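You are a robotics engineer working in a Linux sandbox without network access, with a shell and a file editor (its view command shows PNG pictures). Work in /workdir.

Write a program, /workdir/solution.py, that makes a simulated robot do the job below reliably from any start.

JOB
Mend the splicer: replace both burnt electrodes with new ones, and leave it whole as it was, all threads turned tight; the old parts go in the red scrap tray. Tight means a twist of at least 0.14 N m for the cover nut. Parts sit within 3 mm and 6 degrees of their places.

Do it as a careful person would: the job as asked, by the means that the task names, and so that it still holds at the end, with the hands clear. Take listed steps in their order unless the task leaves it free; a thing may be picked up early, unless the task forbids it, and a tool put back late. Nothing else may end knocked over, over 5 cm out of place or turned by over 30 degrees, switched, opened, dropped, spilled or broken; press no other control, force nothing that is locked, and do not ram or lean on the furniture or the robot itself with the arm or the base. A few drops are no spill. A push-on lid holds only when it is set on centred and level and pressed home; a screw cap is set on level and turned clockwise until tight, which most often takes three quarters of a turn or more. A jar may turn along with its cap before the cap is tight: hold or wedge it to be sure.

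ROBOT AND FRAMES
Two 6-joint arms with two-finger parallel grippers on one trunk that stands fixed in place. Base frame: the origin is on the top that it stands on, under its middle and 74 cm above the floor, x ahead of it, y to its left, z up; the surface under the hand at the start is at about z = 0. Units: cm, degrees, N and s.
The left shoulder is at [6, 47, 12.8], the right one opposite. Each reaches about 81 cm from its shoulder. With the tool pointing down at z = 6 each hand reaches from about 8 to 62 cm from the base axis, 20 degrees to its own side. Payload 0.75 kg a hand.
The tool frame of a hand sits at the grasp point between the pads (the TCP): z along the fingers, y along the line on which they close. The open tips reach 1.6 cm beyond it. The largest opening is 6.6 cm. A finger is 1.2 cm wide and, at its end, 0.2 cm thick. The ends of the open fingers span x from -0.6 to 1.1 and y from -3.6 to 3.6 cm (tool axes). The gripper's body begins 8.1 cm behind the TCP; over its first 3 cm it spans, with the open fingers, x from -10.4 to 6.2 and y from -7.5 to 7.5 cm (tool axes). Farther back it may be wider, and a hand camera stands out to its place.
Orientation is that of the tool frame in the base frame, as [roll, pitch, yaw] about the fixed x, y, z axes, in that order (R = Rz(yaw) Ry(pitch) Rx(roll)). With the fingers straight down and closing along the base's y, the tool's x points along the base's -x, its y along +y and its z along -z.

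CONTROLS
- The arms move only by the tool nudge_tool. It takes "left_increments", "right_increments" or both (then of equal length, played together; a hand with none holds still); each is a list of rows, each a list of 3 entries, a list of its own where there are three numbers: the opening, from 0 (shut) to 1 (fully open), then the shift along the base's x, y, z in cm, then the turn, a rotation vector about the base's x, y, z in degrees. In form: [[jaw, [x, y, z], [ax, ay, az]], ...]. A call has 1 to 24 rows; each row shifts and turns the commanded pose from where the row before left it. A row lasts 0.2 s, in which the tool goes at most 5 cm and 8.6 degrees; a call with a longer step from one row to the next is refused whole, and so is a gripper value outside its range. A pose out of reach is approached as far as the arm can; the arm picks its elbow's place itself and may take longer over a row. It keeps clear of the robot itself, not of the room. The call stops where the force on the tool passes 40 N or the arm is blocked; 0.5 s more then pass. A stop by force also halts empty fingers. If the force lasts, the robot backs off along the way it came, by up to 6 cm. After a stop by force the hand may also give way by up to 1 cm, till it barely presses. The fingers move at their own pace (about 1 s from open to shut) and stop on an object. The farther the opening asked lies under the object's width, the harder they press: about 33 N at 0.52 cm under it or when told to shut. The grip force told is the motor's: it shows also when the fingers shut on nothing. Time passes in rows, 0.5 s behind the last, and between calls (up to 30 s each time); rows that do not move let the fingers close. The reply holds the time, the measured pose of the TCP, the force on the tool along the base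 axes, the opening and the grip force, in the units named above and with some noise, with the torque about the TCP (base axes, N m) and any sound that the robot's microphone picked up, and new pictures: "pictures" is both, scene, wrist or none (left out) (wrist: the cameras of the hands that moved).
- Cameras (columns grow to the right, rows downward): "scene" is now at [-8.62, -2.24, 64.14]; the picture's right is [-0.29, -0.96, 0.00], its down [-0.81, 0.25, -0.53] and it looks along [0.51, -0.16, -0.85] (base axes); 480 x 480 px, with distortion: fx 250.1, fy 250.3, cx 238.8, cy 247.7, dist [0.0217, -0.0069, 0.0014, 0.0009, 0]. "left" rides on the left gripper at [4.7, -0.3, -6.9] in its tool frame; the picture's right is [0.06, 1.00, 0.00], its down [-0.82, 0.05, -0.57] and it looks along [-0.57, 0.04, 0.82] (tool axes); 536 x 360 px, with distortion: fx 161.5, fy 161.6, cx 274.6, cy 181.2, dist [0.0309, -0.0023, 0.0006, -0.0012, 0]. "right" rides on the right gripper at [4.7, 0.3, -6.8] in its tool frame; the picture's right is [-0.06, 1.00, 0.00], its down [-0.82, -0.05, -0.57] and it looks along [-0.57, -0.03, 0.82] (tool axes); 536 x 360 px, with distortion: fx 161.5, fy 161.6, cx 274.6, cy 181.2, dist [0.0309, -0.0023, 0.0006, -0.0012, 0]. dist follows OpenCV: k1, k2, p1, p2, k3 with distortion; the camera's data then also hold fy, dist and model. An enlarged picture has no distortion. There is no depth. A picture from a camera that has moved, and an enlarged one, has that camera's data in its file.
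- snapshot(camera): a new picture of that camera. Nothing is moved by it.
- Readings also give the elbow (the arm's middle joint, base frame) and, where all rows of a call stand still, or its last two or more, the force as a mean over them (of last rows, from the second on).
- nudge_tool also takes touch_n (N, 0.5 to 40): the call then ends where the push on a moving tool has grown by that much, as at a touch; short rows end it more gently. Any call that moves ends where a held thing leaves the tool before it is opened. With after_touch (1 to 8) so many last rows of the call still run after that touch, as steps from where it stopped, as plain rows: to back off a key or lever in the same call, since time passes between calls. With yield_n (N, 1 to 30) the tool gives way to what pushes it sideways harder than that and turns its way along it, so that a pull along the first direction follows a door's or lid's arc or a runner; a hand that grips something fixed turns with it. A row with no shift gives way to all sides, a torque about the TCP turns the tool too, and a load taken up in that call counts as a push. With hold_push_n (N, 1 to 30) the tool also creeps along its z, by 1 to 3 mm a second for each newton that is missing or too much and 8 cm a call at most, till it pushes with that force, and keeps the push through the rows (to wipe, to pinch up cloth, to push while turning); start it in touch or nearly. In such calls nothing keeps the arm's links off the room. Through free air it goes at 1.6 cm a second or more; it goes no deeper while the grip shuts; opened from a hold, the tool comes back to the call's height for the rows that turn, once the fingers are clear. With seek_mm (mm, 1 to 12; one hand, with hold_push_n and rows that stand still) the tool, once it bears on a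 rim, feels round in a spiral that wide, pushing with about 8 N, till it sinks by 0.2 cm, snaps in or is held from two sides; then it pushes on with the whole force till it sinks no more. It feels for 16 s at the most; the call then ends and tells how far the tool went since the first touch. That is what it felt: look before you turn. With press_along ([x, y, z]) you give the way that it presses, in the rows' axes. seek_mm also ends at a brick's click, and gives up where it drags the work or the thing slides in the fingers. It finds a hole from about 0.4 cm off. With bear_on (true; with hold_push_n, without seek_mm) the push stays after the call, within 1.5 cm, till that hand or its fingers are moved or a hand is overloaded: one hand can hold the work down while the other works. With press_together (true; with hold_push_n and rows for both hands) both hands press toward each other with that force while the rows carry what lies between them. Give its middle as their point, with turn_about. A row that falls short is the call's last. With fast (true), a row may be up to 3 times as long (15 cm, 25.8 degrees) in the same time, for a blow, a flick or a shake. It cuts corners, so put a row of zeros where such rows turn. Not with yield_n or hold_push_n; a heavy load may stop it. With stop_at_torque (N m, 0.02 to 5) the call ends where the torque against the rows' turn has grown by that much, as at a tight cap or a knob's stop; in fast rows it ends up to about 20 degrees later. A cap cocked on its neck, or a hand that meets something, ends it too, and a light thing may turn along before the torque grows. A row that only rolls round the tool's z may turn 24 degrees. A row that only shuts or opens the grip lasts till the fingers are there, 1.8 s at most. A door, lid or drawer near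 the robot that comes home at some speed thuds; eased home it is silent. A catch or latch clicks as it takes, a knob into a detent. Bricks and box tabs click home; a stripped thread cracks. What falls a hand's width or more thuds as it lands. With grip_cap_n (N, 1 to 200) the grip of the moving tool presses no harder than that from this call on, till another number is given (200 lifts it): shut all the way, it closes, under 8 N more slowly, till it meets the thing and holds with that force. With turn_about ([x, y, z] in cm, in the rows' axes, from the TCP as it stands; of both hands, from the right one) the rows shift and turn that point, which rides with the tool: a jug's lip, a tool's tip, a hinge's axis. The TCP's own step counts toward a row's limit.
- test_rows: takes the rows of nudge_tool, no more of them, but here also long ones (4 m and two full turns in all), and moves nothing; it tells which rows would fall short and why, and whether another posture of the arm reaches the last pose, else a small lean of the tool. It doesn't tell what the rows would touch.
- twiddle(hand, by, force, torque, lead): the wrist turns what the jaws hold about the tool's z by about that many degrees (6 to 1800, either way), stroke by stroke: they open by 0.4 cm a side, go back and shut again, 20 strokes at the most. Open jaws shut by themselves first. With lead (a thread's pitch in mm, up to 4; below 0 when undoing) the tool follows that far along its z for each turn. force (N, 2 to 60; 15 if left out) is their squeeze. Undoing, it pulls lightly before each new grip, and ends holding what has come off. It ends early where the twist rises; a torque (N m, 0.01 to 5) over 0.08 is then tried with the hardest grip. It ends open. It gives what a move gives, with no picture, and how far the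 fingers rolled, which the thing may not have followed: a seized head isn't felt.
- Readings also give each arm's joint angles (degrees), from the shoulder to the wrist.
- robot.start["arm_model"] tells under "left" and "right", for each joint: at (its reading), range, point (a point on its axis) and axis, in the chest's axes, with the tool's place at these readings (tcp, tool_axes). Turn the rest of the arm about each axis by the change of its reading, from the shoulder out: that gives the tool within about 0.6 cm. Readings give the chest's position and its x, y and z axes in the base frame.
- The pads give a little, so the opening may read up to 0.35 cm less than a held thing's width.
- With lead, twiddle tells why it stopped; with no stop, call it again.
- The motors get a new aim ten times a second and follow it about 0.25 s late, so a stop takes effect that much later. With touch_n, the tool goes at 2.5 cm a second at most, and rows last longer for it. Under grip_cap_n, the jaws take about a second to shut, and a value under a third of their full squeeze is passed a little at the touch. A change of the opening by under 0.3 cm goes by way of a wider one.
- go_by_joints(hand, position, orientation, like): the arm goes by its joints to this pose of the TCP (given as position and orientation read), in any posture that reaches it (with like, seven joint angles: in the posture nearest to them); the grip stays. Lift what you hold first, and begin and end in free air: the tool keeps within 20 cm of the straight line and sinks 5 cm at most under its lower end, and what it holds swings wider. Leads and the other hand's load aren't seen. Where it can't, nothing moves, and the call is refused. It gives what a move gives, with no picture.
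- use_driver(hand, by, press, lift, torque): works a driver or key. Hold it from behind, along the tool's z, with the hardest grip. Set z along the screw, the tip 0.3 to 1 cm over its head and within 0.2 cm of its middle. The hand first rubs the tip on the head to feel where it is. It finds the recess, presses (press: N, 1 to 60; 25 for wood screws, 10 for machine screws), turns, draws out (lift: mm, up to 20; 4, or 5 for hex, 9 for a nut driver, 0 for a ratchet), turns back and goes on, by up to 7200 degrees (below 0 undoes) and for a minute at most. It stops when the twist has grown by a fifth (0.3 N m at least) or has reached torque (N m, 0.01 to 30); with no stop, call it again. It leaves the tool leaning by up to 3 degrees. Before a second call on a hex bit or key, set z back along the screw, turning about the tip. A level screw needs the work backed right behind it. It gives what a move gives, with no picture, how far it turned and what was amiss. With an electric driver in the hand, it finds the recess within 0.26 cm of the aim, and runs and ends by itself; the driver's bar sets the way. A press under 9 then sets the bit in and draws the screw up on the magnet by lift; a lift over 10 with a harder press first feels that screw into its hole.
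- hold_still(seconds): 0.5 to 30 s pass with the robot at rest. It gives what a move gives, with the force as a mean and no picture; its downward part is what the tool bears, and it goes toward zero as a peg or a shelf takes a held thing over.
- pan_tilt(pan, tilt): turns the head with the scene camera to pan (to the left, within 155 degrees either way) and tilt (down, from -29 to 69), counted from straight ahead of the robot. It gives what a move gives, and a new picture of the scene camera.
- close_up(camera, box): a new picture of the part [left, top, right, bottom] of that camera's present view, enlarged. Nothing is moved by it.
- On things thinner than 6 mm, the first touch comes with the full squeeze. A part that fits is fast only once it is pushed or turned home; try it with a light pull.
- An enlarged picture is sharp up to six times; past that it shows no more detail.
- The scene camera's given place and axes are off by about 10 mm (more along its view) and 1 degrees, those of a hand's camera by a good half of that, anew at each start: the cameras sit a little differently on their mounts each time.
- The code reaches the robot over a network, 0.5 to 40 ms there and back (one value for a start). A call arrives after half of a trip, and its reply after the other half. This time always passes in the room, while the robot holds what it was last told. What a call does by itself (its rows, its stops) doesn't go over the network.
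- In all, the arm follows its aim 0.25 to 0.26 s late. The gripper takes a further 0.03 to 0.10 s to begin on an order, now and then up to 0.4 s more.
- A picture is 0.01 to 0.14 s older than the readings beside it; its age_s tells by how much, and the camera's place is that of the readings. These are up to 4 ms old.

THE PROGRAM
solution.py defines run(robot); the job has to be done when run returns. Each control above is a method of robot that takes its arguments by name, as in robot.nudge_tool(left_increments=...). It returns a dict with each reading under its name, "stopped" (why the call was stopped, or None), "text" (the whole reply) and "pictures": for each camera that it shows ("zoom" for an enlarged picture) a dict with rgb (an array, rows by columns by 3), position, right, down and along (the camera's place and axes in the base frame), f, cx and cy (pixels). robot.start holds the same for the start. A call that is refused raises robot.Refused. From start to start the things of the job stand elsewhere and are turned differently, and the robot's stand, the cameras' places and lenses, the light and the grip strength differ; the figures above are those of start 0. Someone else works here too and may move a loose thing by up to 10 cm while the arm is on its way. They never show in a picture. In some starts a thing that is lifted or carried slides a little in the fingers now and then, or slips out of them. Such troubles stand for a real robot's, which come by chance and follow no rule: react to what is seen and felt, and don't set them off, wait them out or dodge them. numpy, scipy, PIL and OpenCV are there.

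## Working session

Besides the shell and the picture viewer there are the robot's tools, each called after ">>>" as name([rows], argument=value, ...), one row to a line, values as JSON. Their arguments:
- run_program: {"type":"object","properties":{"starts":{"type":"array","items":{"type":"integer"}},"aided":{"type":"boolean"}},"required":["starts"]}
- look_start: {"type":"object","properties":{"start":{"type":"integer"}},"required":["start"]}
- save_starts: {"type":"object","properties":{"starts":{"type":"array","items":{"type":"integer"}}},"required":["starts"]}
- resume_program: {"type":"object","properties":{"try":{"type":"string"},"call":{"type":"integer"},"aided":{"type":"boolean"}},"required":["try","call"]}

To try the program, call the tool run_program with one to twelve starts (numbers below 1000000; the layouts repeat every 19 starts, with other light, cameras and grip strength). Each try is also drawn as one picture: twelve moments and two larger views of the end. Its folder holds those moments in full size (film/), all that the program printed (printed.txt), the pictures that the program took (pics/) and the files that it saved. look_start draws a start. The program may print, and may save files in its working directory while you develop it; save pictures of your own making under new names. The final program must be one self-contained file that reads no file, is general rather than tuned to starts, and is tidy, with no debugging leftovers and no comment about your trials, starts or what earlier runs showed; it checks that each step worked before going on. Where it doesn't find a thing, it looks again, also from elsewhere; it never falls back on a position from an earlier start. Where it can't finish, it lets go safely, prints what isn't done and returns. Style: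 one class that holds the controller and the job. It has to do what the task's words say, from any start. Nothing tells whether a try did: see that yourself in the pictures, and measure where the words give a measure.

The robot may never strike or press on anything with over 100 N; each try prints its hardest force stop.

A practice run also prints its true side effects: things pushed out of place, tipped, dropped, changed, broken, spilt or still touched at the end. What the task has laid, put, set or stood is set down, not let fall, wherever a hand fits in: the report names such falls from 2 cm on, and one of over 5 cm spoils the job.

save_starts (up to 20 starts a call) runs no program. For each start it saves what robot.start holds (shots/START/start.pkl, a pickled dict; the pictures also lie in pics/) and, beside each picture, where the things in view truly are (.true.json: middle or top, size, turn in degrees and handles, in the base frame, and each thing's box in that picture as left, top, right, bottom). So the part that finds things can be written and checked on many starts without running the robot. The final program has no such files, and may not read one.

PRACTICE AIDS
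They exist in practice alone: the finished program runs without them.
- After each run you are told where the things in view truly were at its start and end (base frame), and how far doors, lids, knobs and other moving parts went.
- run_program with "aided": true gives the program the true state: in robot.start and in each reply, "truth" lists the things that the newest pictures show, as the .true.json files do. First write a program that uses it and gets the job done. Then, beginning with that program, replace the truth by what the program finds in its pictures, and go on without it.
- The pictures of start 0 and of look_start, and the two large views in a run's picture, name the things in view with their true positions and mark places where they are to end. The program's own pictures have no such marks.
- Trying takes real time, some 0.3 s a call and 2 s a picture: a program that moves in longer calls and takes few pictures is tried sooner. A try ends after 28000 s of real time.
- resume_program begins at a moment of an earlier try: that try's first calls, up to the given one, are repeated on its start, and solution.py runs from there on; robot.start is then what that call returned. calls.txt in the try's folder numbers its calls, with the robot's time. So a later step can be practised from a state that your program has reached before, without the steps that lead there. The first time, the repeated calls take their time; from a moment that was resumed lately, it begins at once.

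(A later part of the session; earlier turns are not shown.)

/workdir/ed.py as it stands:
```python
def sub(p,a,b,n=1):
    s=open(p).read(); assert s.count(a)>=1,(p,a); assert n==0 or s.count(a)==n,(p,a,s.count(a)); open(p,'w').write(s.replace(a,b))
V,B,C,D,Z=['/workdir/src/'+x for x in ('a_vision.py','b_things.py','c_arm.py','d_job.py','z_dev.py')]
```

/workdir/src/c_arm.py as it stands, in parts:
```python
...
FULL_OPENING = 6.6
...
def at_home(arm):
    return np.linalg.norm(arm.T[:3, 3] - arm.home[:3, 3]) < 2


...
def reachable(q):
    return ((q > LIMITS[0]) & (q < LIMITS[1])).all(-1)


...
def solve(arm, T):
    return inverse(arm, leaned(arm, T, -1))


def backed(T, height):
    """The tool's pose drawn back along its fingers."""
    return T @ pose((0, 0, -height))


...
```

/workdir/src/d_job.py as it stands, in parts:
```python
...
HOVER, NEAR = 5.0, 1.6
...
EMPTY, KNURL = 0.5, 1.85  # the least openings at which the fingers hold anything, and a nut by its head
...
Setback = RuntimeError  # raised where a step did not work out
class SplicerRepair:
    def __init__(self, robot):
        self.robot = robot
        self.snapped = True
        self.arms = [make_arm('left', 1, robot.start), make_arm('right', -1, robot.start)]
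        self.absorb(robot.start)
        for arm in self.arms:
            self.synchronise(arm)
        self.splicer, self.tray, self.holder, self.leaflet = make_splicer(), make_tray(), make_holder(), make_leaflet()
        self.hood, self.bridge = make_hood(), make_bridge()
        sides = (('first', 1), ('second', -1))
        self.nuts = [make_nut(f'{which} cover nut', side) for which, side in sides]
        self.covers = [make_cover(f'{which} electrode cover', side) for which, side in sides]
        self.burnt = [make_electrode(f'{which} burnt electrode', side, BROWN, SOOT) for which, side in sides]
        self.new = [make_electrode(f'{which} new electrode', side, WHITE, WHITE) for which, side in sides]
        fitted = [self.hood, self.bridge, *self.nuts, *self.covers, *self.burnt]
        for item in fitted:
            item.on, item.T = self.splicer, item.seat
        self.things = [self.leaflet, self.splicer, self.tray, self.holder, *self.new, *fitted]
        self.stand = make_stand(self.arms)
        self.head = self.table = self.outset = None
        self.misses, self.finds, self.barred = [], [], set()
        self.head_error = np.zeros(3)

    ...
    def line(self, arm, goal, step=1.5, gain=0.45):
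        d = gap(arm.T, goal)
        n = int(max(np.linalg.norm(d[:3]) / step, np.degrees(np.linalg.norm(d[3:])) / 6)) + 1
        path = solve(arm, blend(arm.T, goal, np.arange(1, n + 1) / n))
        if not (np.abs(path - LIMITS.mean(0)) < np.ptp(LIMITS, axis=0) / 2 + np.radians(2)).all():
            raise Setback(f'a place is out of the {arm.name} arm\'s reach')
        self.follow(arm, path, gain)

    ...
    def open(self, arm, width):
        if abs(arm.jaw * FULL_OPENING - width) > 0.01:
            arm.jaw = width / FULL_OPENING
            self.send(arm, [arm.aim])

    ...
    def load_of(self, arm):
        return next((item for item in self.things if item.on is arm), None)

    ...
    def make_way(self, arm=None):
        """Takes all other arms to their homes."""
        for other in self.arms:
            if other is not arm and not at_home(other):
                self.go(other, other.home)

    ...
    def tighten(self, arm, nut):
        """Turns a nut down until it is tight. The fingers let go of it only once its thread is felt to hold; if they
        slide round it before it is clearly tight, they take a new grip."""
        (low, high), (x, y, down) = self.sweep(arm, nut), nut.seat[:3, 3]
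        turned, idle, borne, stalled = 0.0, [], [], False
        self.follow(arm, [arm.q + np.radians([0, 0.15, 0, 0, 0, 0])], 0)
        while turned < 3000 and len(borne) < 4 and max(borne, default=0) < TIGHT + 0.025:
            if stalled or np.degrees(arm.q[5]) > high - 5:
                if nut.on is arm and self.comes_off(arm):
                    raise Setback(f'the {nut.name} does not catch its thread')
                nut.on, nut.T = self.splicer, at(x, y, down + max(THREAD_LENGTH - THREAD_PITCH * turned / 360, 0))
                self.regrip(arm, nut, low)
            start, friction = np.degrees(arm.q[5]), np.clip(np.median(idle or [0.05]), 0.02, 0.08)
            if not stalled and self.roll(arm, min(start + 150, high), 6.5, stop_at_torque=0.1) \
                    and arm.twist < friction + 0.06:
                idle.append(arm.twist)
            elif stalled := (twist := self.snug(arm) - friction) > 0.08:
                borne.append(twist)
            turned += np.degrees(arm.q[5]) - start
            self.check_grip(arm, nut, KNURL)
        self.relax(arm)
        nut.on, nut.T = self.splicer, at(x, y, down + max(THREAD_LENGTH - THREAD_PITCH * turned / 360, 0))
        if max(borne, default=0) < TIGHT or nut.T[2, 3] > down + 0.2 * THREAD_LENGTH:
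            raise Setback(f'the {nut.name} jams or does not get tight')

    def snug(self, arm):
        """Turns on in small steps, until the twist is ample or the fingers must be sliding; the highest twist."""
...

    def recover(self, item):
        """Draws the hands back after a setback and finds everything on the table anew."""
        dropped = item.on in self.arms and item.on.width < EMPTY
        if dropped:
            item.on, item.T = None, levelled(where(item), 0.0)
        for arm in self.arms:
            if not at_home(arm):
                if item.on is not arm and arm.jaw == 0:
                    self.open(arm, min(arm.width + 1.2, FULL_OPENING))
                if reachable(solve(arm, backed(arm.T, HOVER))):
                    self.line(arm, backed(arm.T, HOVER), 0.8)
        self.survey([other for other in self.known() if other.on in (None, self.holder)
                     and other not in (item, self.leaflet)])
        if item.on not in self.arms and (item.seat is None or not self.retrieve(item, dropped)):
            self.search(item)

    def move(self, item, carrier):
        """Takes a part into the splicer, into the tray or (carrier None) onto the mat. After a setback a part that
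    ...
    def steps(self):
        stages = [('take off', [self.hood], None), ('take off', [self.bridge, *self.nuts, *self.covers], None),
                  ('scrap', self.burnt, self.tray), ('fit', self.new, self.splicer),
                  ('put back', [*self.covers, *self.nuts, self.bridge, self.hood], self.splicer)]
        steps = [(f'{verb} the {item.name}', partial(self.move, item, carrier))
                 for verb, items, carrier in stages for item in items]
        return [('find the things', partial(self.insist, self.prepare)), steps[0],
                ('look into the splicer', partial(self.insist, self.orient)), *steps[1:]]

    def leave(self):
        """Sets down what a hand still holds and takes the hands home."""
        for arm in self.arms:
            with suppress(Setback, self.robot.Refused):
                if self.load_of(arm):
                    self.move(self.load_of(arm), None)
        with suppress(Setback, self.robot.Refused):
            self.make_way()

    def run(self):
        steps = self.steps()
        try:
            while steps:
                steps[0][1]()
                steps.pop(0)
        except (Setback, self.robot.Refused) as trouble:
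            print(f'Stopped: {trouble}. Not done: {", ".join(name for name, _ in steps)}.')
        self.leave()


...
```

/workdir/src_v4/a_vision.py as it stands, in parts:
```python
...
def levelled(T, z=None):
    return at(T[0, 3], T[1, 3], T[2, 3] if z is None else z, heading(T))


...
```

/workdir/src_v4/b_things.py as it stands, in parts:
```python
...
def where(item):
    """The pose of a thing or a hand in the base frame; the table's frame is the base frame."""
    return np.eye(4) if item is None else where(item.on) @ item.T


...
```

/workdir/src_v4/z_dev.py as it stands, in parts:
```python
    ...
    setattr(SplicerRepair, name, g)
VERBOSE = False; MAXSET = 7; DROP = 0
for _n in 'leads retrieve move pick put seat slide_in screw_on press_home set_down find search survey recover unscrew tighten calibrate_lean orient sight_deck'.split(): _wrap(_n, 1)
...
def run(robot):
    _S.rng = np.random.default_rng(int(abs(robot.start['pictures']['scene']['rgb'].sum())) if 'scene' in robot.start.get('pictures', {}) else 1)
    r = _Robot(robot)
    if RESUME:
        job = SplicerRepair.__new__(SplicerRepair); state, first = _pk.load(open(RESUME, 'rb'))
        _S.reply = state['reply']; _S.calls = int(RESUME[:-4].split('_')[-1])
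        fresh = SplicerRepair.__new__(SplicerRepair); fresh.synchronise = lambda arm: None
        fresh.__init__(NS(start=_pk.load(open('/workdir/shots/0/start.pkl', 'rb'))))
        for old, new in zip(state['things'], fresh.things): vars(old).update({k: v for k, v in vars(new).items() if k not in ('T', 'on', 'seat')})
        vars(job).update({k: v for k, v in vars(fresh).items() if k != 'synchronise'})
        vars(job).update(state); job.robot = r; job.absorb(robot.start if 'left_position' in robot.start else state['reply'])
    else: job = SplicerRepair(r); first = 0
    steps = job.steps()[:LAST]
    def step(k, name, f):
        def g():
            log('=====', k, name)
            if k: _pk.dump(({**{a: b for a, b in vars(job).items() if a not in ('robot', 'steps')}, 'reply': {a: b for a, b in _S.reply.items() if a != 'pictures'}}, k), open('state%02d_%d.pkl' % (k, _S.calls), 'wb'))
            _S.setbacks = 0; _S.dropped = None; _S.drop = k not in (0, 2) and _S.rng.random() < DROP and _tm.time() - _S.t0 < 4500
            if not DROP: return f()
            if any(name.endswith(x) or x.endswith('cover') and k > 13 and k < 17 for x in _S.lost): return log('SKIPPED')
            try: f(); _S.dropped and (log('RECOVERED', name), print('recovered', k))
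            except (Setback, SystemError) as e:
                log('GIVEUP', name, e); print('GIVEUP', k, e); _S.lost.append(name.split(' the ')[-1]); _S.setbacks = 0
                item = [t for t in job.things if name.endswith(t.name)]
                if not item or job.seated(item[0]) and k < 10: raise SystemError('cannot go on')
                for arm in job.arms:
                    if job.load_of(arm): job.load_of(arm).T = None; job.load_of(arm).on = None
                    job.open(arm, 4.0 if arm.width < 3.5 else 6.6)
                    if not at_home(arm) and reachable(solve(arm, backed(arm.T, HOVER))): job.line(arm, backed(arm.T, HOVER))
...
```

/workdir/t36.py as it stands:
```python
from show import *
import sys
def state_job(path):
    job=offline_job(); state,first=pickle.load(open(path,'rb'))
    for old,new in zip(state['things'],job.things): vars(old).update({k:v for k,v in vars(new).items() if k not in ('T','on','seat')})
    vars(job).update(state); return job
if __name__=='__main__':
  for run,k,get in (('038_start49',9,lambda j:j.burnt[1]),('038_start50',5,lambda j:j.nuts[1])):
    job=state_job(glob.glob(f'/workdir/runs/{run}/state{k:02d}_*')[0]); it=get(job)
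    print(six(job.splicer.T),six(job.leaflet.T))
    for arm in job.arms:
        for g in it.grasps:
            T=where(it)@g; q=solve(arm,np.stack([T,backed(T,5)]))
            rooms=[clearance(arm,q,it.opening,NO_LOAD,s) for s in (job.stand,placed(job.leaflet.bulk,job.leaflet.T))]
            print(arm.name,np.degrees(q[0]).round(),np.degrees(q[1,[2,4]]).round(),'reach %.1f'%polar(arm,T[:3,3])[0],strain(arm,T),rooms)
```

```bash
cd /workdir && cat src/a_vision.py
```

```text
"""Mends a fusion splicer: takes it apart, swaps its two electrodes and puts it together again.

Every thing is a set of convex solids whose edges are fitted to the pictures. The head camera finds the things,
the hand cameras guide each grip and each fit. Lengths are in cm; poses are 4 x 4 matrices.
"""
from contextlib import suppress
from functools import partial
from itertools import permutations, product
from types import SimpleNamespace as NS

import cv2
import numpy as np
from scipy.spatial import ConvexHull
from scipy.spatial.transform import Rotation as Rot


# ---------------------------------------------------------------- poses and solids

def pose(p=(0, 0, 0), R=np.eye(3)):
    p, R = np.asarray(p, float), np.asarray(R, float)
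    T = np.zeros(np.broadcast_shapes(p.shape[:-1], R.shape[:-2]) + (4, 4))
    T[..., :3, :3], T[..., :3, 3], T[..., 3, 3] = R, p, 1
    return T


def turn(vector):
    vector = np.asarray(vector, float)
    return Rot.from_rotvec(vector.reshape(-1, 3)).as_matrix().reshape(vector.shape + (3,))


def about(axis, radians):
    return turn(np.multiply.outer(radians, np.eye(3)[axis]))


def at(x=0.0, y=0.0, z=0.0, yaw=0.0):
    """A level pose; the yaw is in degrees."""
    return pose(np.stack(np.broadcast_arrays(x, y, z), -1), about(2, np.radians(yaw)))


def heading(T):
    return np.degrees(np.arctan2(T[..., 1, 0], T[..., 0, 0]))


def levelled(T, z=None):
    return at(T[0, 3], T[1, 3], T[2, 3] if z is None else z, heading(T))


def angle(A, B):
    """The angle in degrees between two directions."""
    return float(np.degrees(np.arccos(np.clip(np.dot(A, B), -1, 1))))


def inv(T):
    return np.linalg.inv(T)


def apply(T, P):
    return np.asarray(P, float) @ T[:3, :3].T + T[:3, 3]


def gap(A, B):
    """The shift and the turn that lead from pose A to pose B, along the base axes."""
    return np.r_[B[:3, 3] - A[:3, 3], Rot.from_matrix(B[:3, :3] @ A[:3, :3].T).as_rotvec()]


def apart(A, B):
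    return float(np.hypot(*(A[:2, 3] - B[:2, 3])))


def shifted(A, B):
    """Whether two poses differ by more than a camera's error."""
    return apart(A, B) > 2.5 or np.degrees(np.linalg.norm(gap(A, B)[3:])) > 14


def sketch(T):
    """A key that poses share if they are much alike."""
    return tuple((T[:3] * [5, 5, 5, 0.5]).round().flat)


def spaced(points, least):
    """The points, without those that lie nearer than this to an earlier one."""
    kept = []
    for point in points:
        if all(np.linalg.norm((point - other)[:3]) > least for other in kept):
            kept.append(point)
    return kept


def blend(A, B, part):
    d = np.multiply.outer(part, gap(A, B))
    return pose(A[:3, 3] + d[..., :3], turn(d[..., 3:]) @ A[:3, :3])


def moved(T, pivot, delta):
    """T shifted by delta[:3] and turned by delta[3:] about the pivot, all in its own axes."""
    R = turn(delta[3:])
    return T @ pose(delta[:3] + pivot - R @ pivot, R)


def solid(points, colour=(0, 0, 0), weight=1.0, shade=0.55):
    """A convex body: its corners, its face planes, its edges, how much these count in a fit, and the share of its
    colour that upright faces show."""
    points = np.array(points, float)
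    hull = ConvexHull(points)
    planes, face = [], []
    for equation in hull.equations:
        same = [k for k, plane in enumerate(planes) if np.abs(plane - equation).max() < 1e-4]
        face.append(same[0] if same else len(planes))
        if not same:
            planes.append(equation)
    edges = {tuple(sorted(np.delete(corners, k))) + tuple(sorted((face[t], face[n])))
             for t, corners in enumerate(hull.simplices) for k, n in enumerate(hull.neighbors[t])
             if face[t] != face[n]}
    return NS(points=points, planes=np.array(planes), edges=np.array(sorted(edges)),
              colour=np.array(colour, float), weight=weight, shade=shade)


def box(x, y, z, colour=(0, 0, 0), weight=1.0):
    """A box between two bounds along each axis; a single number stands for both its signs."""
    x, y, z = ((-bounds, bounds) if np.isscalar(bounds) else bounds for bounds in (x, y, z))
    return solid([(a, b, c) for a in x for b in y for c in z], colour, weight)


def lathe(x, y, rings, colour=(0, 0, 0), weight=1.0, sides=8, shade=0.55):
    angles = np.arange(sides) * 2 * np.pi / sides
    return solid([(x + r * np.cos(a), y + r * np.sin(a), z) for r, z in rings for a in angles], colour, weight, shade)


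def placed(model, T):
    return [NS(**{**vars(s), 'points': apply(T, s.points), 'planes': s.planes @ inv(T)}) for s in model]


def wireframe(model, spacing):
    """Points along all edges of a model."""
    ends = np.vstack([s.points[s.edges[:, :2]] for s in model])
    points = np.vstack([np.linspace(a, b, int(np.linalg.norm(b - a) / spacing) + 2) for a, b in ends])
    return np.unique(points.round(2), axis=0)


def distance(points, solids):
    """For each point a lower bound of its distance from the solids; below zero inside one."""
    nearest = np.full(points.shape[:-1], 99.0, np.float32)
    flat = points.reshape(-1, 3).T.astype(np.float32)
    for s in solids:
        planes = s.planes.astype(np.float32)
        nearest = np.minimum(nearest, (planes[:, :3] @ flat + planes[:, 3:]).max(0).reshape(nearest.shape))
    return nearest


# ---------------------------------------------------------------- fitting a model to a picture

def features(rgb):
    """Log brightness and two hues that do not depend on the brightness."""
    r, g, b = np.moveaxis(np.asarray(rgb, np.float32), -1, 0)
    total = r + g + b + 45
    return np.stack([np.log(total), 3 * (r - g) / total, 3 * ((r + g) / 2 - b) / total], -1)


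def make_view(picture):
    rgb = np.ascontiguousarray(picture['rgb']).astype(np.float32)
    axes = Rot.from_matrix(np.c_[picture['right'], picture['down'], picture['along']]).as_matrix()
    return NS(rgb=rgb, f=float(picture['f']), c=np.array([picture['cx'], picture['cy']], float),
              size=np.array(rgb.shape[1::-1]), T=pose(picture['position'], axes), fingers=[])


def project(view, P):
    """Pixels of points in the camera's frame."""
    return view.c + view.f * P[..., :2] / np.maximum(P[..., 2:], 0.1)


def pixels(view, P):
    """Pixels of points in the base frame."""
    return project(view, apply(inv(view.T), P))


def rays(view, uv):
    uv = np.asarray(uv, float)
    return np.concatenate([(uv - view.c) / view.f, np.ones(uv.shape[:-1] + (1,))], -1)


def sample(image, uv, border=cv2.BORDER_REPLICATE):
    uv = np.ascontiguousarray(uv, np.float32)
    return cv2.remap(image, uv[..., 0], uv[..., 1], cv2.INTER_LINEAR, borderMode=border)


def cast(scene, directions, backdrop=(0, 0, 0)):
    """Where rays from the camera meet (model, pose) pairs: the depth, the body, its colour, and how it looks there.
    The z axis of each model points up."""
    bodies = [(s, T) for model, T in scene for s in model]
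    depth = np.full(len(directions), np.inf)
    index = np.full(len(directions), -1)
    light = np.ones(len(directions))
    for k, (s, T) in enumerate(bodies):
        normals = s.planes[:, :3] @ T[:3, :3].T
        rate = normals @ directions.T
        t = (normals @ T[:3, 3] - s.planes[:, 3])[:, None] / np.where(np.abs(rate) < 1e-9, 1e-9, rate)
        entering = np.where(rate < 0, t, -np.inf)
        near, far = entering.max(0), np.where(rate >= 0, t, np.inf).min(0)
        hit = (near < far) & (near > 0) & (near < depth)
        depth[hit], index[hit] = near[hit], k
        light[hit] = s.shade + (1 - s.shade) * s.planes[entering[:, hit].argmax(0), 2].clip(0)
    colours = np.array([s.colour for s, _ in bodies] + [backdrop], float)[index]
    return depth, index, colours, features(colours * light[:, None])


def in_sight(eye, points, solids):
    """For each point whether the solids leave it in sight of the eye."""
    return cast([(solids, pose(-eye))], points - eye)[0] > 1


def landing(eye, point, lift, solids):
    """Where a thing stands, on the solids or the table, if its middle is this high and in line with the point."""
    heights = np.arange(16, -0.1, -0.2)
    feet = eye + np.outer((heights + lift - eye[2]) / (point - eye)[2], point - eye) - [0, 0, lift]
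    return feet[np.argmax((distance(feet, solids) < 0) | (heights < 0.1))]


def outline(view, model, T, others, backdrop, spacing=5.0):
    """Points on the model's visible edges, with the change of colour expected across each; None if too few."""
    eye = inv(T)[:3, 3]
    ends, owner = [], []
    for k, s in enumerate(model):
        front = s.planes[:, :3] @ eye + s.planes[:, 3] > 0
        a, b = s.edges[:, 2], s.edges[:, 3]
        sharp = (s.planes[a, :3] * s.planes[b, :3]).sum(1) < 0.6
        shown = s.edges[((front[a] != front[b]) | (front[a] & sharp)) & (s.weight > 0), :2]
        ends.append(s.points[shown])
        owner += [k] * len(shown)
    ends = np.vstack(ends)
    seen = apply(T, ends)
    tangent = np.diff(project(view, seen), axis=1)[:, 0]
    length = np.linalg.norm(tangent, axis=1)
    count = np.where(seen[..., 2].min(1) > 0.5, np.clip(np.round(length / spacing), length > 2, 120), 0).astype(int)
    edge = np.repeat(np.arange(len(ends)), count)
    along = (np.arange(len(edge)) - (np.cumsum(count) - count)[edge] + 0.5) / count[edge]
    P = ends[edge, 0] + along[:, None] * (ends[edge, 1] - ends[edge, 0])
    uv = project(view, apply(T, P))
    inside = ((uv > 4) & (uv < view.size - 5)).all(1)
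    P, uv, edge = P[inside], uv[inside], edge[inside]
    normal, owner = tangent[edge, ::-1] * [1, -1] / length[edge, None], np.array(owner, int)[edge]
    probes = uv + np.array([-2.2, -0.6, 0.6, 2.2])[:, None, None] * normal
    depth, index, colours, shaded = (x.reshape(4, len(P), *x.shape[1:]) for x in cast(
        [(model, T)] + others, rays(view, probes).reshape(-1, 3), backdrop))
    change = shaded[2] - shaded[1]
    trust = np.where(np.linalg.norm(change[:, 1:], axis=1) > 0.4, 0.3, 1.0)
    change[:, 0] *= trust
    strength = np.linalg.norm(change, axis=1)
    plain = np.maximum(np.abs(shaded[0] - shaded[1]).max(1), np.abs(shaded[3] - shaded[2]).max(1)) < 0.25
    keep = (depth[1:3] > apply(T, P)[:, 2] - 0.25).all(0) & (index[1:3] == owner).any(0) & plain & (strength > 0.2)
    if keep.sum() < 12:
        return None
    weight = np.array([s.weight for s in model])[owner] * np.where((colours[1] == colours[2]).all(1), 0.35, 1.0)
    direction = change / np.maximum(strength, 1e-6)[:, None]
    direction[:, 0] *= trust
    return NS(P=P[keep], normal=normal[keep], direction=direction[keep], strength=strength[keep], weight=weight[keep])


def agreement(edges, change):
    """How well measured changes of colour (one row for each edge point) match the expected ones."""
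    got = (change * edges.direction[:, None]).sum(-1) / np.minimum(edges.strength, 1.0)[:, None]
    return np.clip(2.2 * got, -0.3, 1.0)


def find_steps(view, edges, uv, reach):
    """Along each edge normal: the places of colour steps and how well each matches."""
    offsets = np.arange(-reach - 3, reach + 3.01, 0.5)
    line = uv[:, None] + offsets[None, :, None] * edges.normal[:, None]
    side = edges.normal[:, None, ::-1] * [1, -1]
    profile = sum(sample(view.rgb, line + k * side) for k in (-1.5, -0.5, 0.5, 1.5)) / 4
    slope = np.linalg.norm(profile[:, 4:] + profile[:, 3:-1] - profile[:, 1:-3] - profile[:, :-4], axis=2)
    left, mid, right = slope[:, 3:-5], slope[:, 4:-4], slope[:, 5:-3]
    feat = features(profile)
    match = agreement(edges, feat[:, 11:-1] - feat[:, 1:-11])
    match = np.where((mid >= left) & (mid > right) & (match > 0.2), match, 0)
    shift = 0.25 * (left - right) / np.minimum(left - 2 * mid + right, -1e-6)
    return offsets[6:-6] + np.clip(shift, -0.25, 0.25), match


def refine(view, edges, T, prior, pivot, sigma, reach):
    """Robust least squares of the edge points onto the colour steps, under a prior on the pose."""
    uv = project(view, apply(T, edges.P))
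    places, match = find_steps(view, edges, uv, reach)
    rows = np.arange(len(uv))
    for width in np.geomspace(max(reach / 2, 1.0), 0.8, 6):
        Q = apply(T, edges.P)
        now = ((project(view, Q) - uv) * edges.normal).sum(1)
        best = (match / (1 + ((places - now[:, None]) / width) ** 2)).argmax(1)
        error = places[rows, best] - now
        w = edges.weight * match[rows, best] / (1 + (error / width) ** 2) ** 2 / (2 * width ** 2)
        pull = np.c_[edges.normal, -(edges.normal * Q[:, :2]).sum(1) / Q[:, 2]] * (view.f / Q[:, 2:]) @ T[:3, :3]
        J = np.c_[pull, np.cross(edges.P - pivot, pull)]
        D = inv(prior) @ T
        off = np.r_[apply(D, pivot) - pivot, Rot.from_matrix(D[:3, :3]).as_rotvec()]
        step = np.linalg.solve((J.T * w) @ J + np.diag(sigma ** -2), (J.T * w) @ error - off / sigma ** 2)
        T = moved(T, pivot, step)
    good = (match[rows, best] > 0) & (np.abs(error) < 1.3)
    return NS(T=T, edges=edges, good=good, support=edges.weight @ good,
              quality=edges.weight @ good / edges.weight.sum(), doubt=((off / sigma) ** 2).sum())


def search(view, edges, T, pivot, sigma):
    """A few poses around T at which the edge points meet the expected colours best."""
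    rng = np.random.default_rng(0)
    pick = rng.permutation(len(edges.P))[:220]
    few = NS(**{key: value[pick] for key, value in vars(edges).items()})
    per_cm = view.f / apply(T, few.P)[:, 2].mean()
    centres, scale = np.zeros((1, 6)), 1.0
    for _ in range(3):
        blur = float(np.clip(0.25 * scale * per_cm * sigma[:3].max(), 1.2, 5.0))
        feat = features(cv2.GaussianBlur(view.rgb, (0, 0), 0.6 * blur))
        deltas = centres[rng.integers(len(centres), size=1200)] + 1.3 * scale * sigma * rng.normal(size=(1200, 6))
        deltas[:len(centres)] = centres
        P = ((few.P - pivot) @ turn(deltas[:, 3:]).swapaxes(1, 2)).swapaxes(0, 1) + pivot + deltas[:, :3]
        uv = project(view, apply(T, P))
        step = (1 + blur) * few.normal[:, None]
        score = few.weight @ agreement(few, sample(feat, uv + step) - sample(feat, uv - step)) / few.weight.sum()
        score -= 0.004 * ((deltas / sigma) ** 2).sum(1)
        centres, scale = deltas[np.argsort(-score)[:12]], 0.4 * scale
    return [moved(T, pivot, delta) for delta in centres[[0, 4, 9]]]


def fit(view, model, prior, spread, pivot, others, backdrop):
    """The model's pose near the prior, how many of its edge points the picture confirms, and what share of them.

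    The others are solids in the base frame. The spread is that of the prior: across and up (cm), tilt and yaw
    (degrees).
    """
    across, up, tilt, yaw = spread
    sigma = np.r_[across, across, up, np.radians([tilt, tilt, yaw])]
    turned, into_camera = pose(R=prior[:3, :3]), inv(view.T)
    model, pivot = placed(model, turned), apply(turned, pivot)
    start, others = into_camera @ pose(prior[:3, 3]), [(others, into_camera)]
    unseen = NS(T=prior, support=0.0, quality=0.0, doubt=0.0)
    edges = outline(view, model, start, others, backdrop)
    if edges is None:
        return unseen
    starts = [start] + search(view, edges, start, pivot, sigma)
    result = max((refine(view, edges, T, start, pivot, sigma, 6) for T in starts), key=merit)
    for reach in (5, 3):
        edges = outline(view, model, result.T, others, backdrop, 4.0)
        if edges is None:
            return unseen
        result = refine(view, edges, result.T, start, pivot, sigma, reach)
    result.T = view.T @ result.T @ turned
    result.turned = turned
    return result


def novelty(view, model, T, others, backdrop):
    """How much more of a model's silhouette than of its surroundings is unlike what the picture would show without
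    the model; from -1 to 1."""
    into_camera, uv = inv(view.T), pixels(view, apply(T, np.vstack([s.points for s in model])))
    ticks = np.linspace(-0.4, 1.4, 40)
    grid = (uv.min(0) + np.ptp(uv, axis=0) * np.stack(np.meshgrid(ticks, ticks), -1)).clip(0, view.size - 1)
    directions = rays(view, grid).reshape(-1, 3)
    depth, _, _, expected = cast([(others, into_camera)], directions, backdrop)
    own, _, colours, _ = cast([(model, into_camera @ T)], directions)
    covered = (own < depth) & (colours != backdrop).any(1)
    change = features(sample(view.rgb, grid)).reshape(-1, 3) - expected
    change[:, 0] -= np.median(change[~covered, 0])
    unlike = np.linalg.norm(change, axis=1) > 0.45
    return unlike[covered].sum() / max(covered.sum(), 120) - unlike[~covered].mean()


def unevenness(view, T):
    """How much fine pattern the picture shows on a small level patch round this pose."""
    ticks = np.linspace(-0.46, 0.46, 13)
    patch = apply(T, np.stack(np.broadcast_arrays(ticks[:, None], ticks, 0.0), -1))
    light = features(sample(cv2.GaussianBlur(view.rgb, (0, 0), 1.0), pixels(view, patch)))[..., 0]
    return (light - cv2.GaussianBlur(light, (0, 0), 2)).std()


def merit(result):
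    return result.quality - 0.004 * result.doubt


def evidence(result):
    """The merit of a fit among others that show more or less of a thing."""
    return merit(result) + 0.25 * np.log(1 + result.support)


# ---------------------------------------------------------------- finding things by their colour

def chart(view, image, centre, half, step):
    """A one-channel image of the view, redrawn on a level square round the centre; and its cells' places."""
    ticks = np.arange(-half, half + step / 2, step)
    places = np.stack(np.broadcast_arrays(ticks[:, None], ticks, 0.0), -1) + centre
    return sample(image.astype(np.float32), pixels(view, places), cv2.BORDER_CONSTANT), places


def mat_mask(view):
    _, red, yellow = np.moveaxis(features(cv2.GaussianBlur(view.rgb, (0, 0), 0.7)), -1, 0)
    return (red < -0.3) & (red > -1.15) & (np.abs(yellow) < 0.45)


def likeness(view, colour):
    """For each pixel how like the colour it is: by hue, and for a grey or white also by brightness."""
    feat, wanted = features(view.rgb), features(colour)
    like = np.exp(-((feat[..., 1:] - wanted[1:]) ** 2).sum(-1) / 0.18)
    return like if np.abs(wanted[1:]).max() > 0.2 else like * view.rgb.min(-1) / 255


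def peaks(score, size, least):
    """The indices of the cells that pass the least score and top all others within the size; the highest first."""
    rows, columns = np.nonzero((score == cv2.dilate(score, np.ones((int(size) | 1,) * 2))) & (score > least))
    order = np.argsort(-score[rows, columns])
    return rows[order], columns[order]


def blobs(view, cue, centre, half):
    """The places round the centre that stand out as patches of the cue's colour and size, the clearest first."""
    step = min(cue.size / 6, 0.5)
    like, places = chart(view, likeness(view, cue.colour), centre, half + cue.size, step)
    size = cue.size / step
    score = cv2.GaussianBlur(like, (0, 0), size / 3) - cv2.GaussianBlur(like, (0, 0), size / 1.2)
    places = places[peaks(score, size, 0.01)]
    return places[np.linalg.norm(places - centre, axis=-1) < half]


def differences(before, after):
    """For each cell of two charts of features how far they differ, beyond what a slight shift would explain."""
    after = after - np.median(after - before, axis=(0, 1)).astype(np.float32)
    near = np.ones((3, 3))
    beyond = [np.maximum(A - cv2.dilate(B, near), cv2.erode(B, near) - A) for A, B in permutations((before, after))]
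    return np.linalg.norm(np.max(beyond, axis=0).clip(0), axis=-1)


def changes(before, after):
    """Points in line with the patches in which two pictures from one place differ, the clearest first."""
    change = differences(*(features(cv2.GaussianBlur(view.rgb, (0, 0), 0.7)) for view in (before, after)))
    change = cv2.GaussianBlur((change / 0.4).clip(0, 1) ** 2, (0, 0), 2)
    count, labels, _, middles = cv2.connectedComponentsWithStats(np.uint8(change > 0.1))
    order = sorted(range(1, count), key=lambda label: -change[labels == label].max())
    return apply(after.T, rays(after, middles[order]))


def hull_of(mask):
    corners = cv2.convexHull(cv2.findNonZero(cv2.erode(np.uint8(mask), np.ones((3, 3)))))
    return cv2.fillConvexPoly(np.zeros(mask.shape, np.uint8), corners, 1) > 0


def paper_mask(view, table):
    """For each pixel 1 on white paper and -1 on the mat; a grey counts for paper only within the table's outline."""
    mat = mat_mask(view)
    light = view.rgb @ [1.6, 0.4, -1.0] / np.median(view.rgb[mat][:, 1])
    inside = cv2.fillConvexPoly(np.zeros(mat.shape, np.uint8), cv2.convexHull(np.int32(pixels(view, table))), 1)
    grey = np.where(inside, 0.3, -0.4) * np.interp(light, [0.5, 0.7], [0, 1])
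    return np.where(mat, -1, grey + (1 - grey) * np.interp(light, [1.0, 1.3], [0, 1]))


def silhouette_fit(view, model, weights, places):
    """The level pose near one of the places at which the model's silhouette covers most of the weights."""
    small = cv2.resize(weights.astype(np.float32), None, fx=0.5, fy=0.5, interpolation=cv2.INTER_AREA)

    def covered(x):
        mask = np.zeros(small.shape, np.uint8)
        for s in model:
            uv = pixels(view, apply(at(x[0], x[1], 0, x[2]), s.points)) / 2
            cv2.fillConvexPoly(mask, cv2.convexHull(np.int32(8 * np.clip(uv, -2000, 2000))), 1, shift=3)
        return float(small[mask > 0].sum())

    def climb(x):
        score = covered(x)
        for size in (4, 2, 1, 0.5):
            for step in np.tile(np.vstack([np.eye(3), -np.eye(3)]) * [size, size, 3 * size], (3, 1)):
                while (better := covered(x + step)) > score:
                    x, score = x + step, better
        return score, tuple(x)

    rough = sorted((np.r_[place[:2], yaw] for place in places for yaw in range(0, 360, 30)), key=covered)
    _, (x, y, yaw) = max(climb(x) for x in rough[-12:])
    return at(x, y, 0, yaw)
```

```bash
cd /workdir && grep -n "turned\|\.good\|\.edges" show.py lib.py | head; cat > p2.py <<'EOF'
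from ed import *
sub(V, """    return NS(T=T, edges=edges, good=good, support=edges.weight @ good,
              quality=edges.weight @ good / edges.weight.sum(), doubt=((off / sigma) ** 2).sum())
""", """    support = edges.weight @ good
    return NS(T=T, support=support, quality=support / edges.weight.sum(), doubt=((off / sigma) ** 2).sum())
""")
sub(V, """    result.turned = turned
""", "")
sub(D, """    def recover(self, item):
        \"\"\"Draws the hands back after a setback and finds everything on the table anew.\"\"\"
        dropped = item.on in self.arms and item.on.width < EMPTY
        if dropped:
            item.on, item.T = None, levelled(where(item), 0.0)
        for arm in self.arms:
            if not at_home(arm):
                if item.on is not arm and arm.jaw == 0:
                    self.open(arm, min(arm.width + 1.2, FULL_OPENING))
                if reachable(solve(arm, backed(arm.T, HOVER))):
                    self.line(arm, backed(arm.T, HOVER), 0.8)
""", """    def draw_back(self):
        \"\"\"Lets go of what a hand grips but does not carry, and draws the hands back from the work.\"\"\"
        for arm in self.arms:
            if not at_home(arm):
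                if self.load_of(arm) is None and arm.jaw == 0:
                    self.open(arm, min(arm.width + 1.2, FULL_OPENING))
                if reachable(solve(arm, backed(arm.T, HOVER))):
                    self.line(arm, backed(arm.T, HOVER), 0.8)

    def recover(self, item):
        \"\"\"Finds everything on the table anew after a setback.\"\"\"
        dropped = item.on in self.arms and item.on.width < EMPTY
        if dropped:
            item.on, item.T = None, levelled(where(item), 0.0)
        self.draw_back()
""")
sub(D, """        \"\"\"Sets down what a hand still holds and takes the hands home.\"\"\"
        for arm in self.arms:
            with suppress(Setback, self.robot.Refused):
                if self.load_of(arm):
                    self.move(self.load_of(arm), None)
        with suppress(Setback, self.robot.Refused):
            self.make_way()
""", """        \"\"\"Gives up safely: sets down what a hand still carries, and takes the hands home.\"\"\"
        loads = [partial(self.move, item, None) for item in self.things if item.on in self.arms]
        for step in (self.draw_back, *loads, self.make_way):
            with suppress(Setback, self.robot.Refused):
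                step()
""")
sub(D, """            print(f'Stopped: {trouble}. Not done: {", ".join(name for name, _ in steps)}.')
        self.leave()
""", """            print(f'Stopped: {trouble}. Not done: {", ".join(name for name, _ in steps)}.')
            self.give_up()
""")
sub(D, "def leave(self)", "def give_up(self)")
sub(D, """Gives up safely: sets down""", """Sets down""")
sub(D, """('look into the splicer', partial(self.insist, self.orient)), *steps[1:]]
""", """('look into the splicer', partial(self.insist, self.orient)), *steps[1:],
                ('take the hands away', partial(self.insist, self.make_way))]
""")
sub(D, """            raise Setback(f'the {nut.name} jams or does not get tight')
""", """            raise Setback(f'the {nut.name} jams or does not get tight')
        print(f'The {nut.name} is tight at {max(borne):.2f} N m.')
""")
EOF
python3 p2.py && sed -n '/def draw_back/,$p' src/d_job.py | head -130
```

```text
show.py:40:            print(n,name,spread,'was %.2f now %.2f'%(q,r.quality),six(r.T),len(r.good) if hasattr(r,'good') else 0)
lib.py:16:        uv=pixels(v,apply(res.T@inv(res.turned),res.edges.P))
lib.py:17:        for p,g in zip(uv,res.good): cv2.circle(im,tuple(int(a*8) for a in (p+.5)*k-.5),7,(0,255,255) if g else (255,0,0),-1,16,3)
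lib.py:23:        for i,j,_,_ in s.edges: cv2.line(im,tuple(int(a*8) for a in uv[i]),tuple(int(a*8) for a in uv[j]),col,1,16,3)
    def draw_back(self):
        """Lets go of what a hand grips but does not carry, and draws the hands back from the work."""
        for arm in self.arms:
            if not at_home(arm):
                if self.load_of(arm) is None and arm.jaw == 0:
                    self.open(arm, min(arm.width + 1.2, FULL_OPENING))
                if reachable(solve(arm, backed(arm.T, HOVER))):
                    self.line(arm, backed(arm.T, HOVER), 0.8)

    def recover(self, item):
        """Finds everything on the table anew after a setback."""
        dropped = item.on in self.arms and item.on.width < EMPTY
        if dropped:
            item.on, item.T = None, levelled(where(item), 0.0)
        self.draw_back()
        self.survey([other for other in self.known() if other.on in (None, self.holder)
                     and other not in (item, self.leaflet)])
        if item.on not in self.arms and (item.seat is None or not self.retrieve(item, dropped)):
            self.search(item)

    def move(self, item, carrier):
        """Takes a part into the splicer, into the tray or (carrier None) onto the mat. After a setback a part that
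        is still held is first put on the mat, for a new grip."""
        trouble, effort, self.misses, self.finds = None, 0, [], []
        while effort < TRIES:
            try:
                effort += 1
                if trouble:
                    effort += 3
                    self.recover(item)
                    effort -= 3
                self.outset = self.outset or self.glance(item)
                way = self.plan(item, None if trouble and item.on in self.arms else carrier)
                trouble = None
                if item is self.hood and way.carrier is self.splicer and item.on not in (way.arm, self.splicer):
                    self.sight_deck(way)
                if (item.on is way.arm or self.pick(way, item)) and self.put(way, item):
                    self.outset = None
                    if way.carrier is carrier:
                        return
            except Setback as setback:
                trouble = setback
        raise trouble or Setback(f'the {item.name} does not stay in its place')

    def insist(self, step):
        """Takes a step that moves no part, and after a setback takes it anew."""
        for _ in range(3):
            with suppress(Setback):
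                return step()
            with suppress(Setback):
                self.recover(self.splicer)
        step()

    def prepare(self):
        """Clears the head's view, and calibrates the cameras and the hands."""
        for arm in self.arms:
            home = solve(arm, arm.home)
            self.follow(arm, joint_path([arm.q, np.r_[arm.q[0], home[1:5], arm.q[5]], home])[1:])
            self.calibrate_eye(arm)
        self.survey([])
        self.search(self.splicer)
        seen = self.splicer.T
        for arm in sorted(self.arms, key=lambda arm: -polar(arm, seen[:3, 3])[0]):
            self.calibrate_lean(arm)
        error = (seen - self.splicer.T)[:3, 3] * [1, 1, 0]
        self.head_error = error if np.linalg.norm(error) < 4 else np.zeros(3)
        self.survey([self.holder])
        for item in (self.tray, *self.new):
            self.search(item)

    def orient(self):
        """Finds out which way round the splicer stands, now that its inside shows."""
        view = self.look(self.peer(apply(self.splicer.T, (0, 0, 3))), self.splicer.T[:3, 3], 1.5)
        fits = [self.match(view, self.splicer, self.splicer.T @ at(yaw=yaw), ROUGH) for yaw in (0, 180)]
        best = max(fits, key=merit)
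        if best.quality < 0.78:
            raise Setback('the inside of the splicer is not seen')
        self.splicer.T, self.hood.seat = best.T, at(yaw=0 if best is fits[0] else 180)

    def steps(self):
        stages = [('take off', [self.hood], None), ('take off', [self.bridge, *self.nuts, *self.covers], None),
                  ('scrap', self.burnt, self.tray), ('fit', self.new, self.splicer),
                  ('put back', [*self.covers, *self.nuts, self.bridge, self.hood], self.splicer)]
        steps = [(f'{verb} the {item.name}', partial(self.move, item, carrier))
                 for verb, items, carrier in stages for item in items]
        return [('find the things', partial(self.insist, self.prepare)), steps[0],
                ('look into the splicer', partial(self.insist, self.orient)), *steps[1:],
                ('take the hands away', partial(self.insist, self.make_way))]

    def give_up(self):
        """Sets down what a hand still carries, and takes the hands home."""
        loads = [partial(self.move, item, None) for item in self.things if item.on in self.arms]
        for step in (self.draw_back, *loads, self.make_way):
            with suppress(Setback, self.robot.Refused):
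                step()

    def run(self):
        steps = self.steps()
        try:
            while steps:
                steps[0][1]()
                steps.pop(0)
        except (Setback, self.robot.Refused) as trouble:
            print(f'Stopped: {trouble}. Not done: {", ".join(name for name, _ in steps)}.')
            self.give_up()


def run(robot):
    SplicerRepair(robot).run()
```

```bash
cd /workdir && cat > p3.py <<'EOF'
from ed import *
sub(D, """        self.robot = robot
        self.snapped = True
""", """        self.robot, self.troubles = robot, (Setback, robot.Refused)
        self.snapped = True
""")
sub(D, "            except Setback as setback:\n                trouble = setback", "            except self.troubles as setback:\n                trouble = setback")
sub(D, """            with suppress(Setback):
                return step()
            with suppress(Setback):
                self.recover(self.splicer)""", """            with suppress(*self.troubles):
                return step()
            with suppress(*self.troubles):
                self.recover(self.splicer)""")
sub(D, "with suppress(Setback, self.robot.Refused):", "with suppress(*self.troubles):")
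sub(D, "except (Setback, self.robot.Refused) as trouble:", "except self.troubles as trouble:")
EOF
python3 p3.py; sed -i "s/fresh.__init__(NS(start=/fresh.__init__(NS(Refused=robot.Refused, start=/; s/if a not in ('robot', 'steps')/if a not in ('robot', 'steps', 'troubles')/" src/z_dev.py; sed -n 12,18p lib.py; grep -n "def state_job" -A12 t36.py; sed -i 's/MAXSET = 7/MAXSET = 15/' src/z_dev.py; ./build.sh dev None; awk 'length>120' src/[a-d]_*.py
```

```text
    return v
def draw(v,res,k=1,im=None):
    if im is None: im=cv2.resize(v.rgb.astype(np.uint8),None,fx=k,fy=k,interpolation=cv2.INTER_CUBIC)
    if getattr(res,'edges',None) is not None:
        uv=pixels(v,apply(res.T@inv(res.turned),res.edges.P))
        for p,g in zip(uv,res.good): cv2.circle(im,tuple(int(a*8) for a in (p+.5)*k-.5),7,(0,255,255) if g else (255,0,0),-1,16,3)
    return im
3:def state_job(path):
4-    job=offline_job(); state,first=pickle.load(open(path,'rb'))
5-    for old,new in zip(state['things'],job.things): vars(old).update({k:v for k,v in vars(new).items() if k not in ('T','on','seat')})
6-    vars(job).update(state); return job
7-if __name__=='__main__':
8-  for run,k,get in (('038_start49',9,lambda j:j.burnt[1]),('038_start50',5,lambda j:j.nuts[1])):
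9-    job=state_job(glob.glob(f'/workdir/runs/{run}/state{k:02d}_*')[0]); it=get(job)
10-    print(six(job.splicer.T),six(job.leaflet.T))
11-    for arm in job.arms:
12-        for g in it.grasps:
13-            T=where(it)@g; q=solve(arm,np.stack([T,backed(T,5)]))
14-            rooms=[clearance(arm,q,it.opening,NO_LOAD,s) for s in (job.stand,placed(job.leaflet.bulk,job.leaflet.T))]
15-            print(arm.name,np.degrees(q[0]).round(),np.degrees(q[1,[2,4]]).round(),'reach %.1f'%polar(arm,T[:3,3])[0],strain(arm,T),rooms)
2003 solution.py
```

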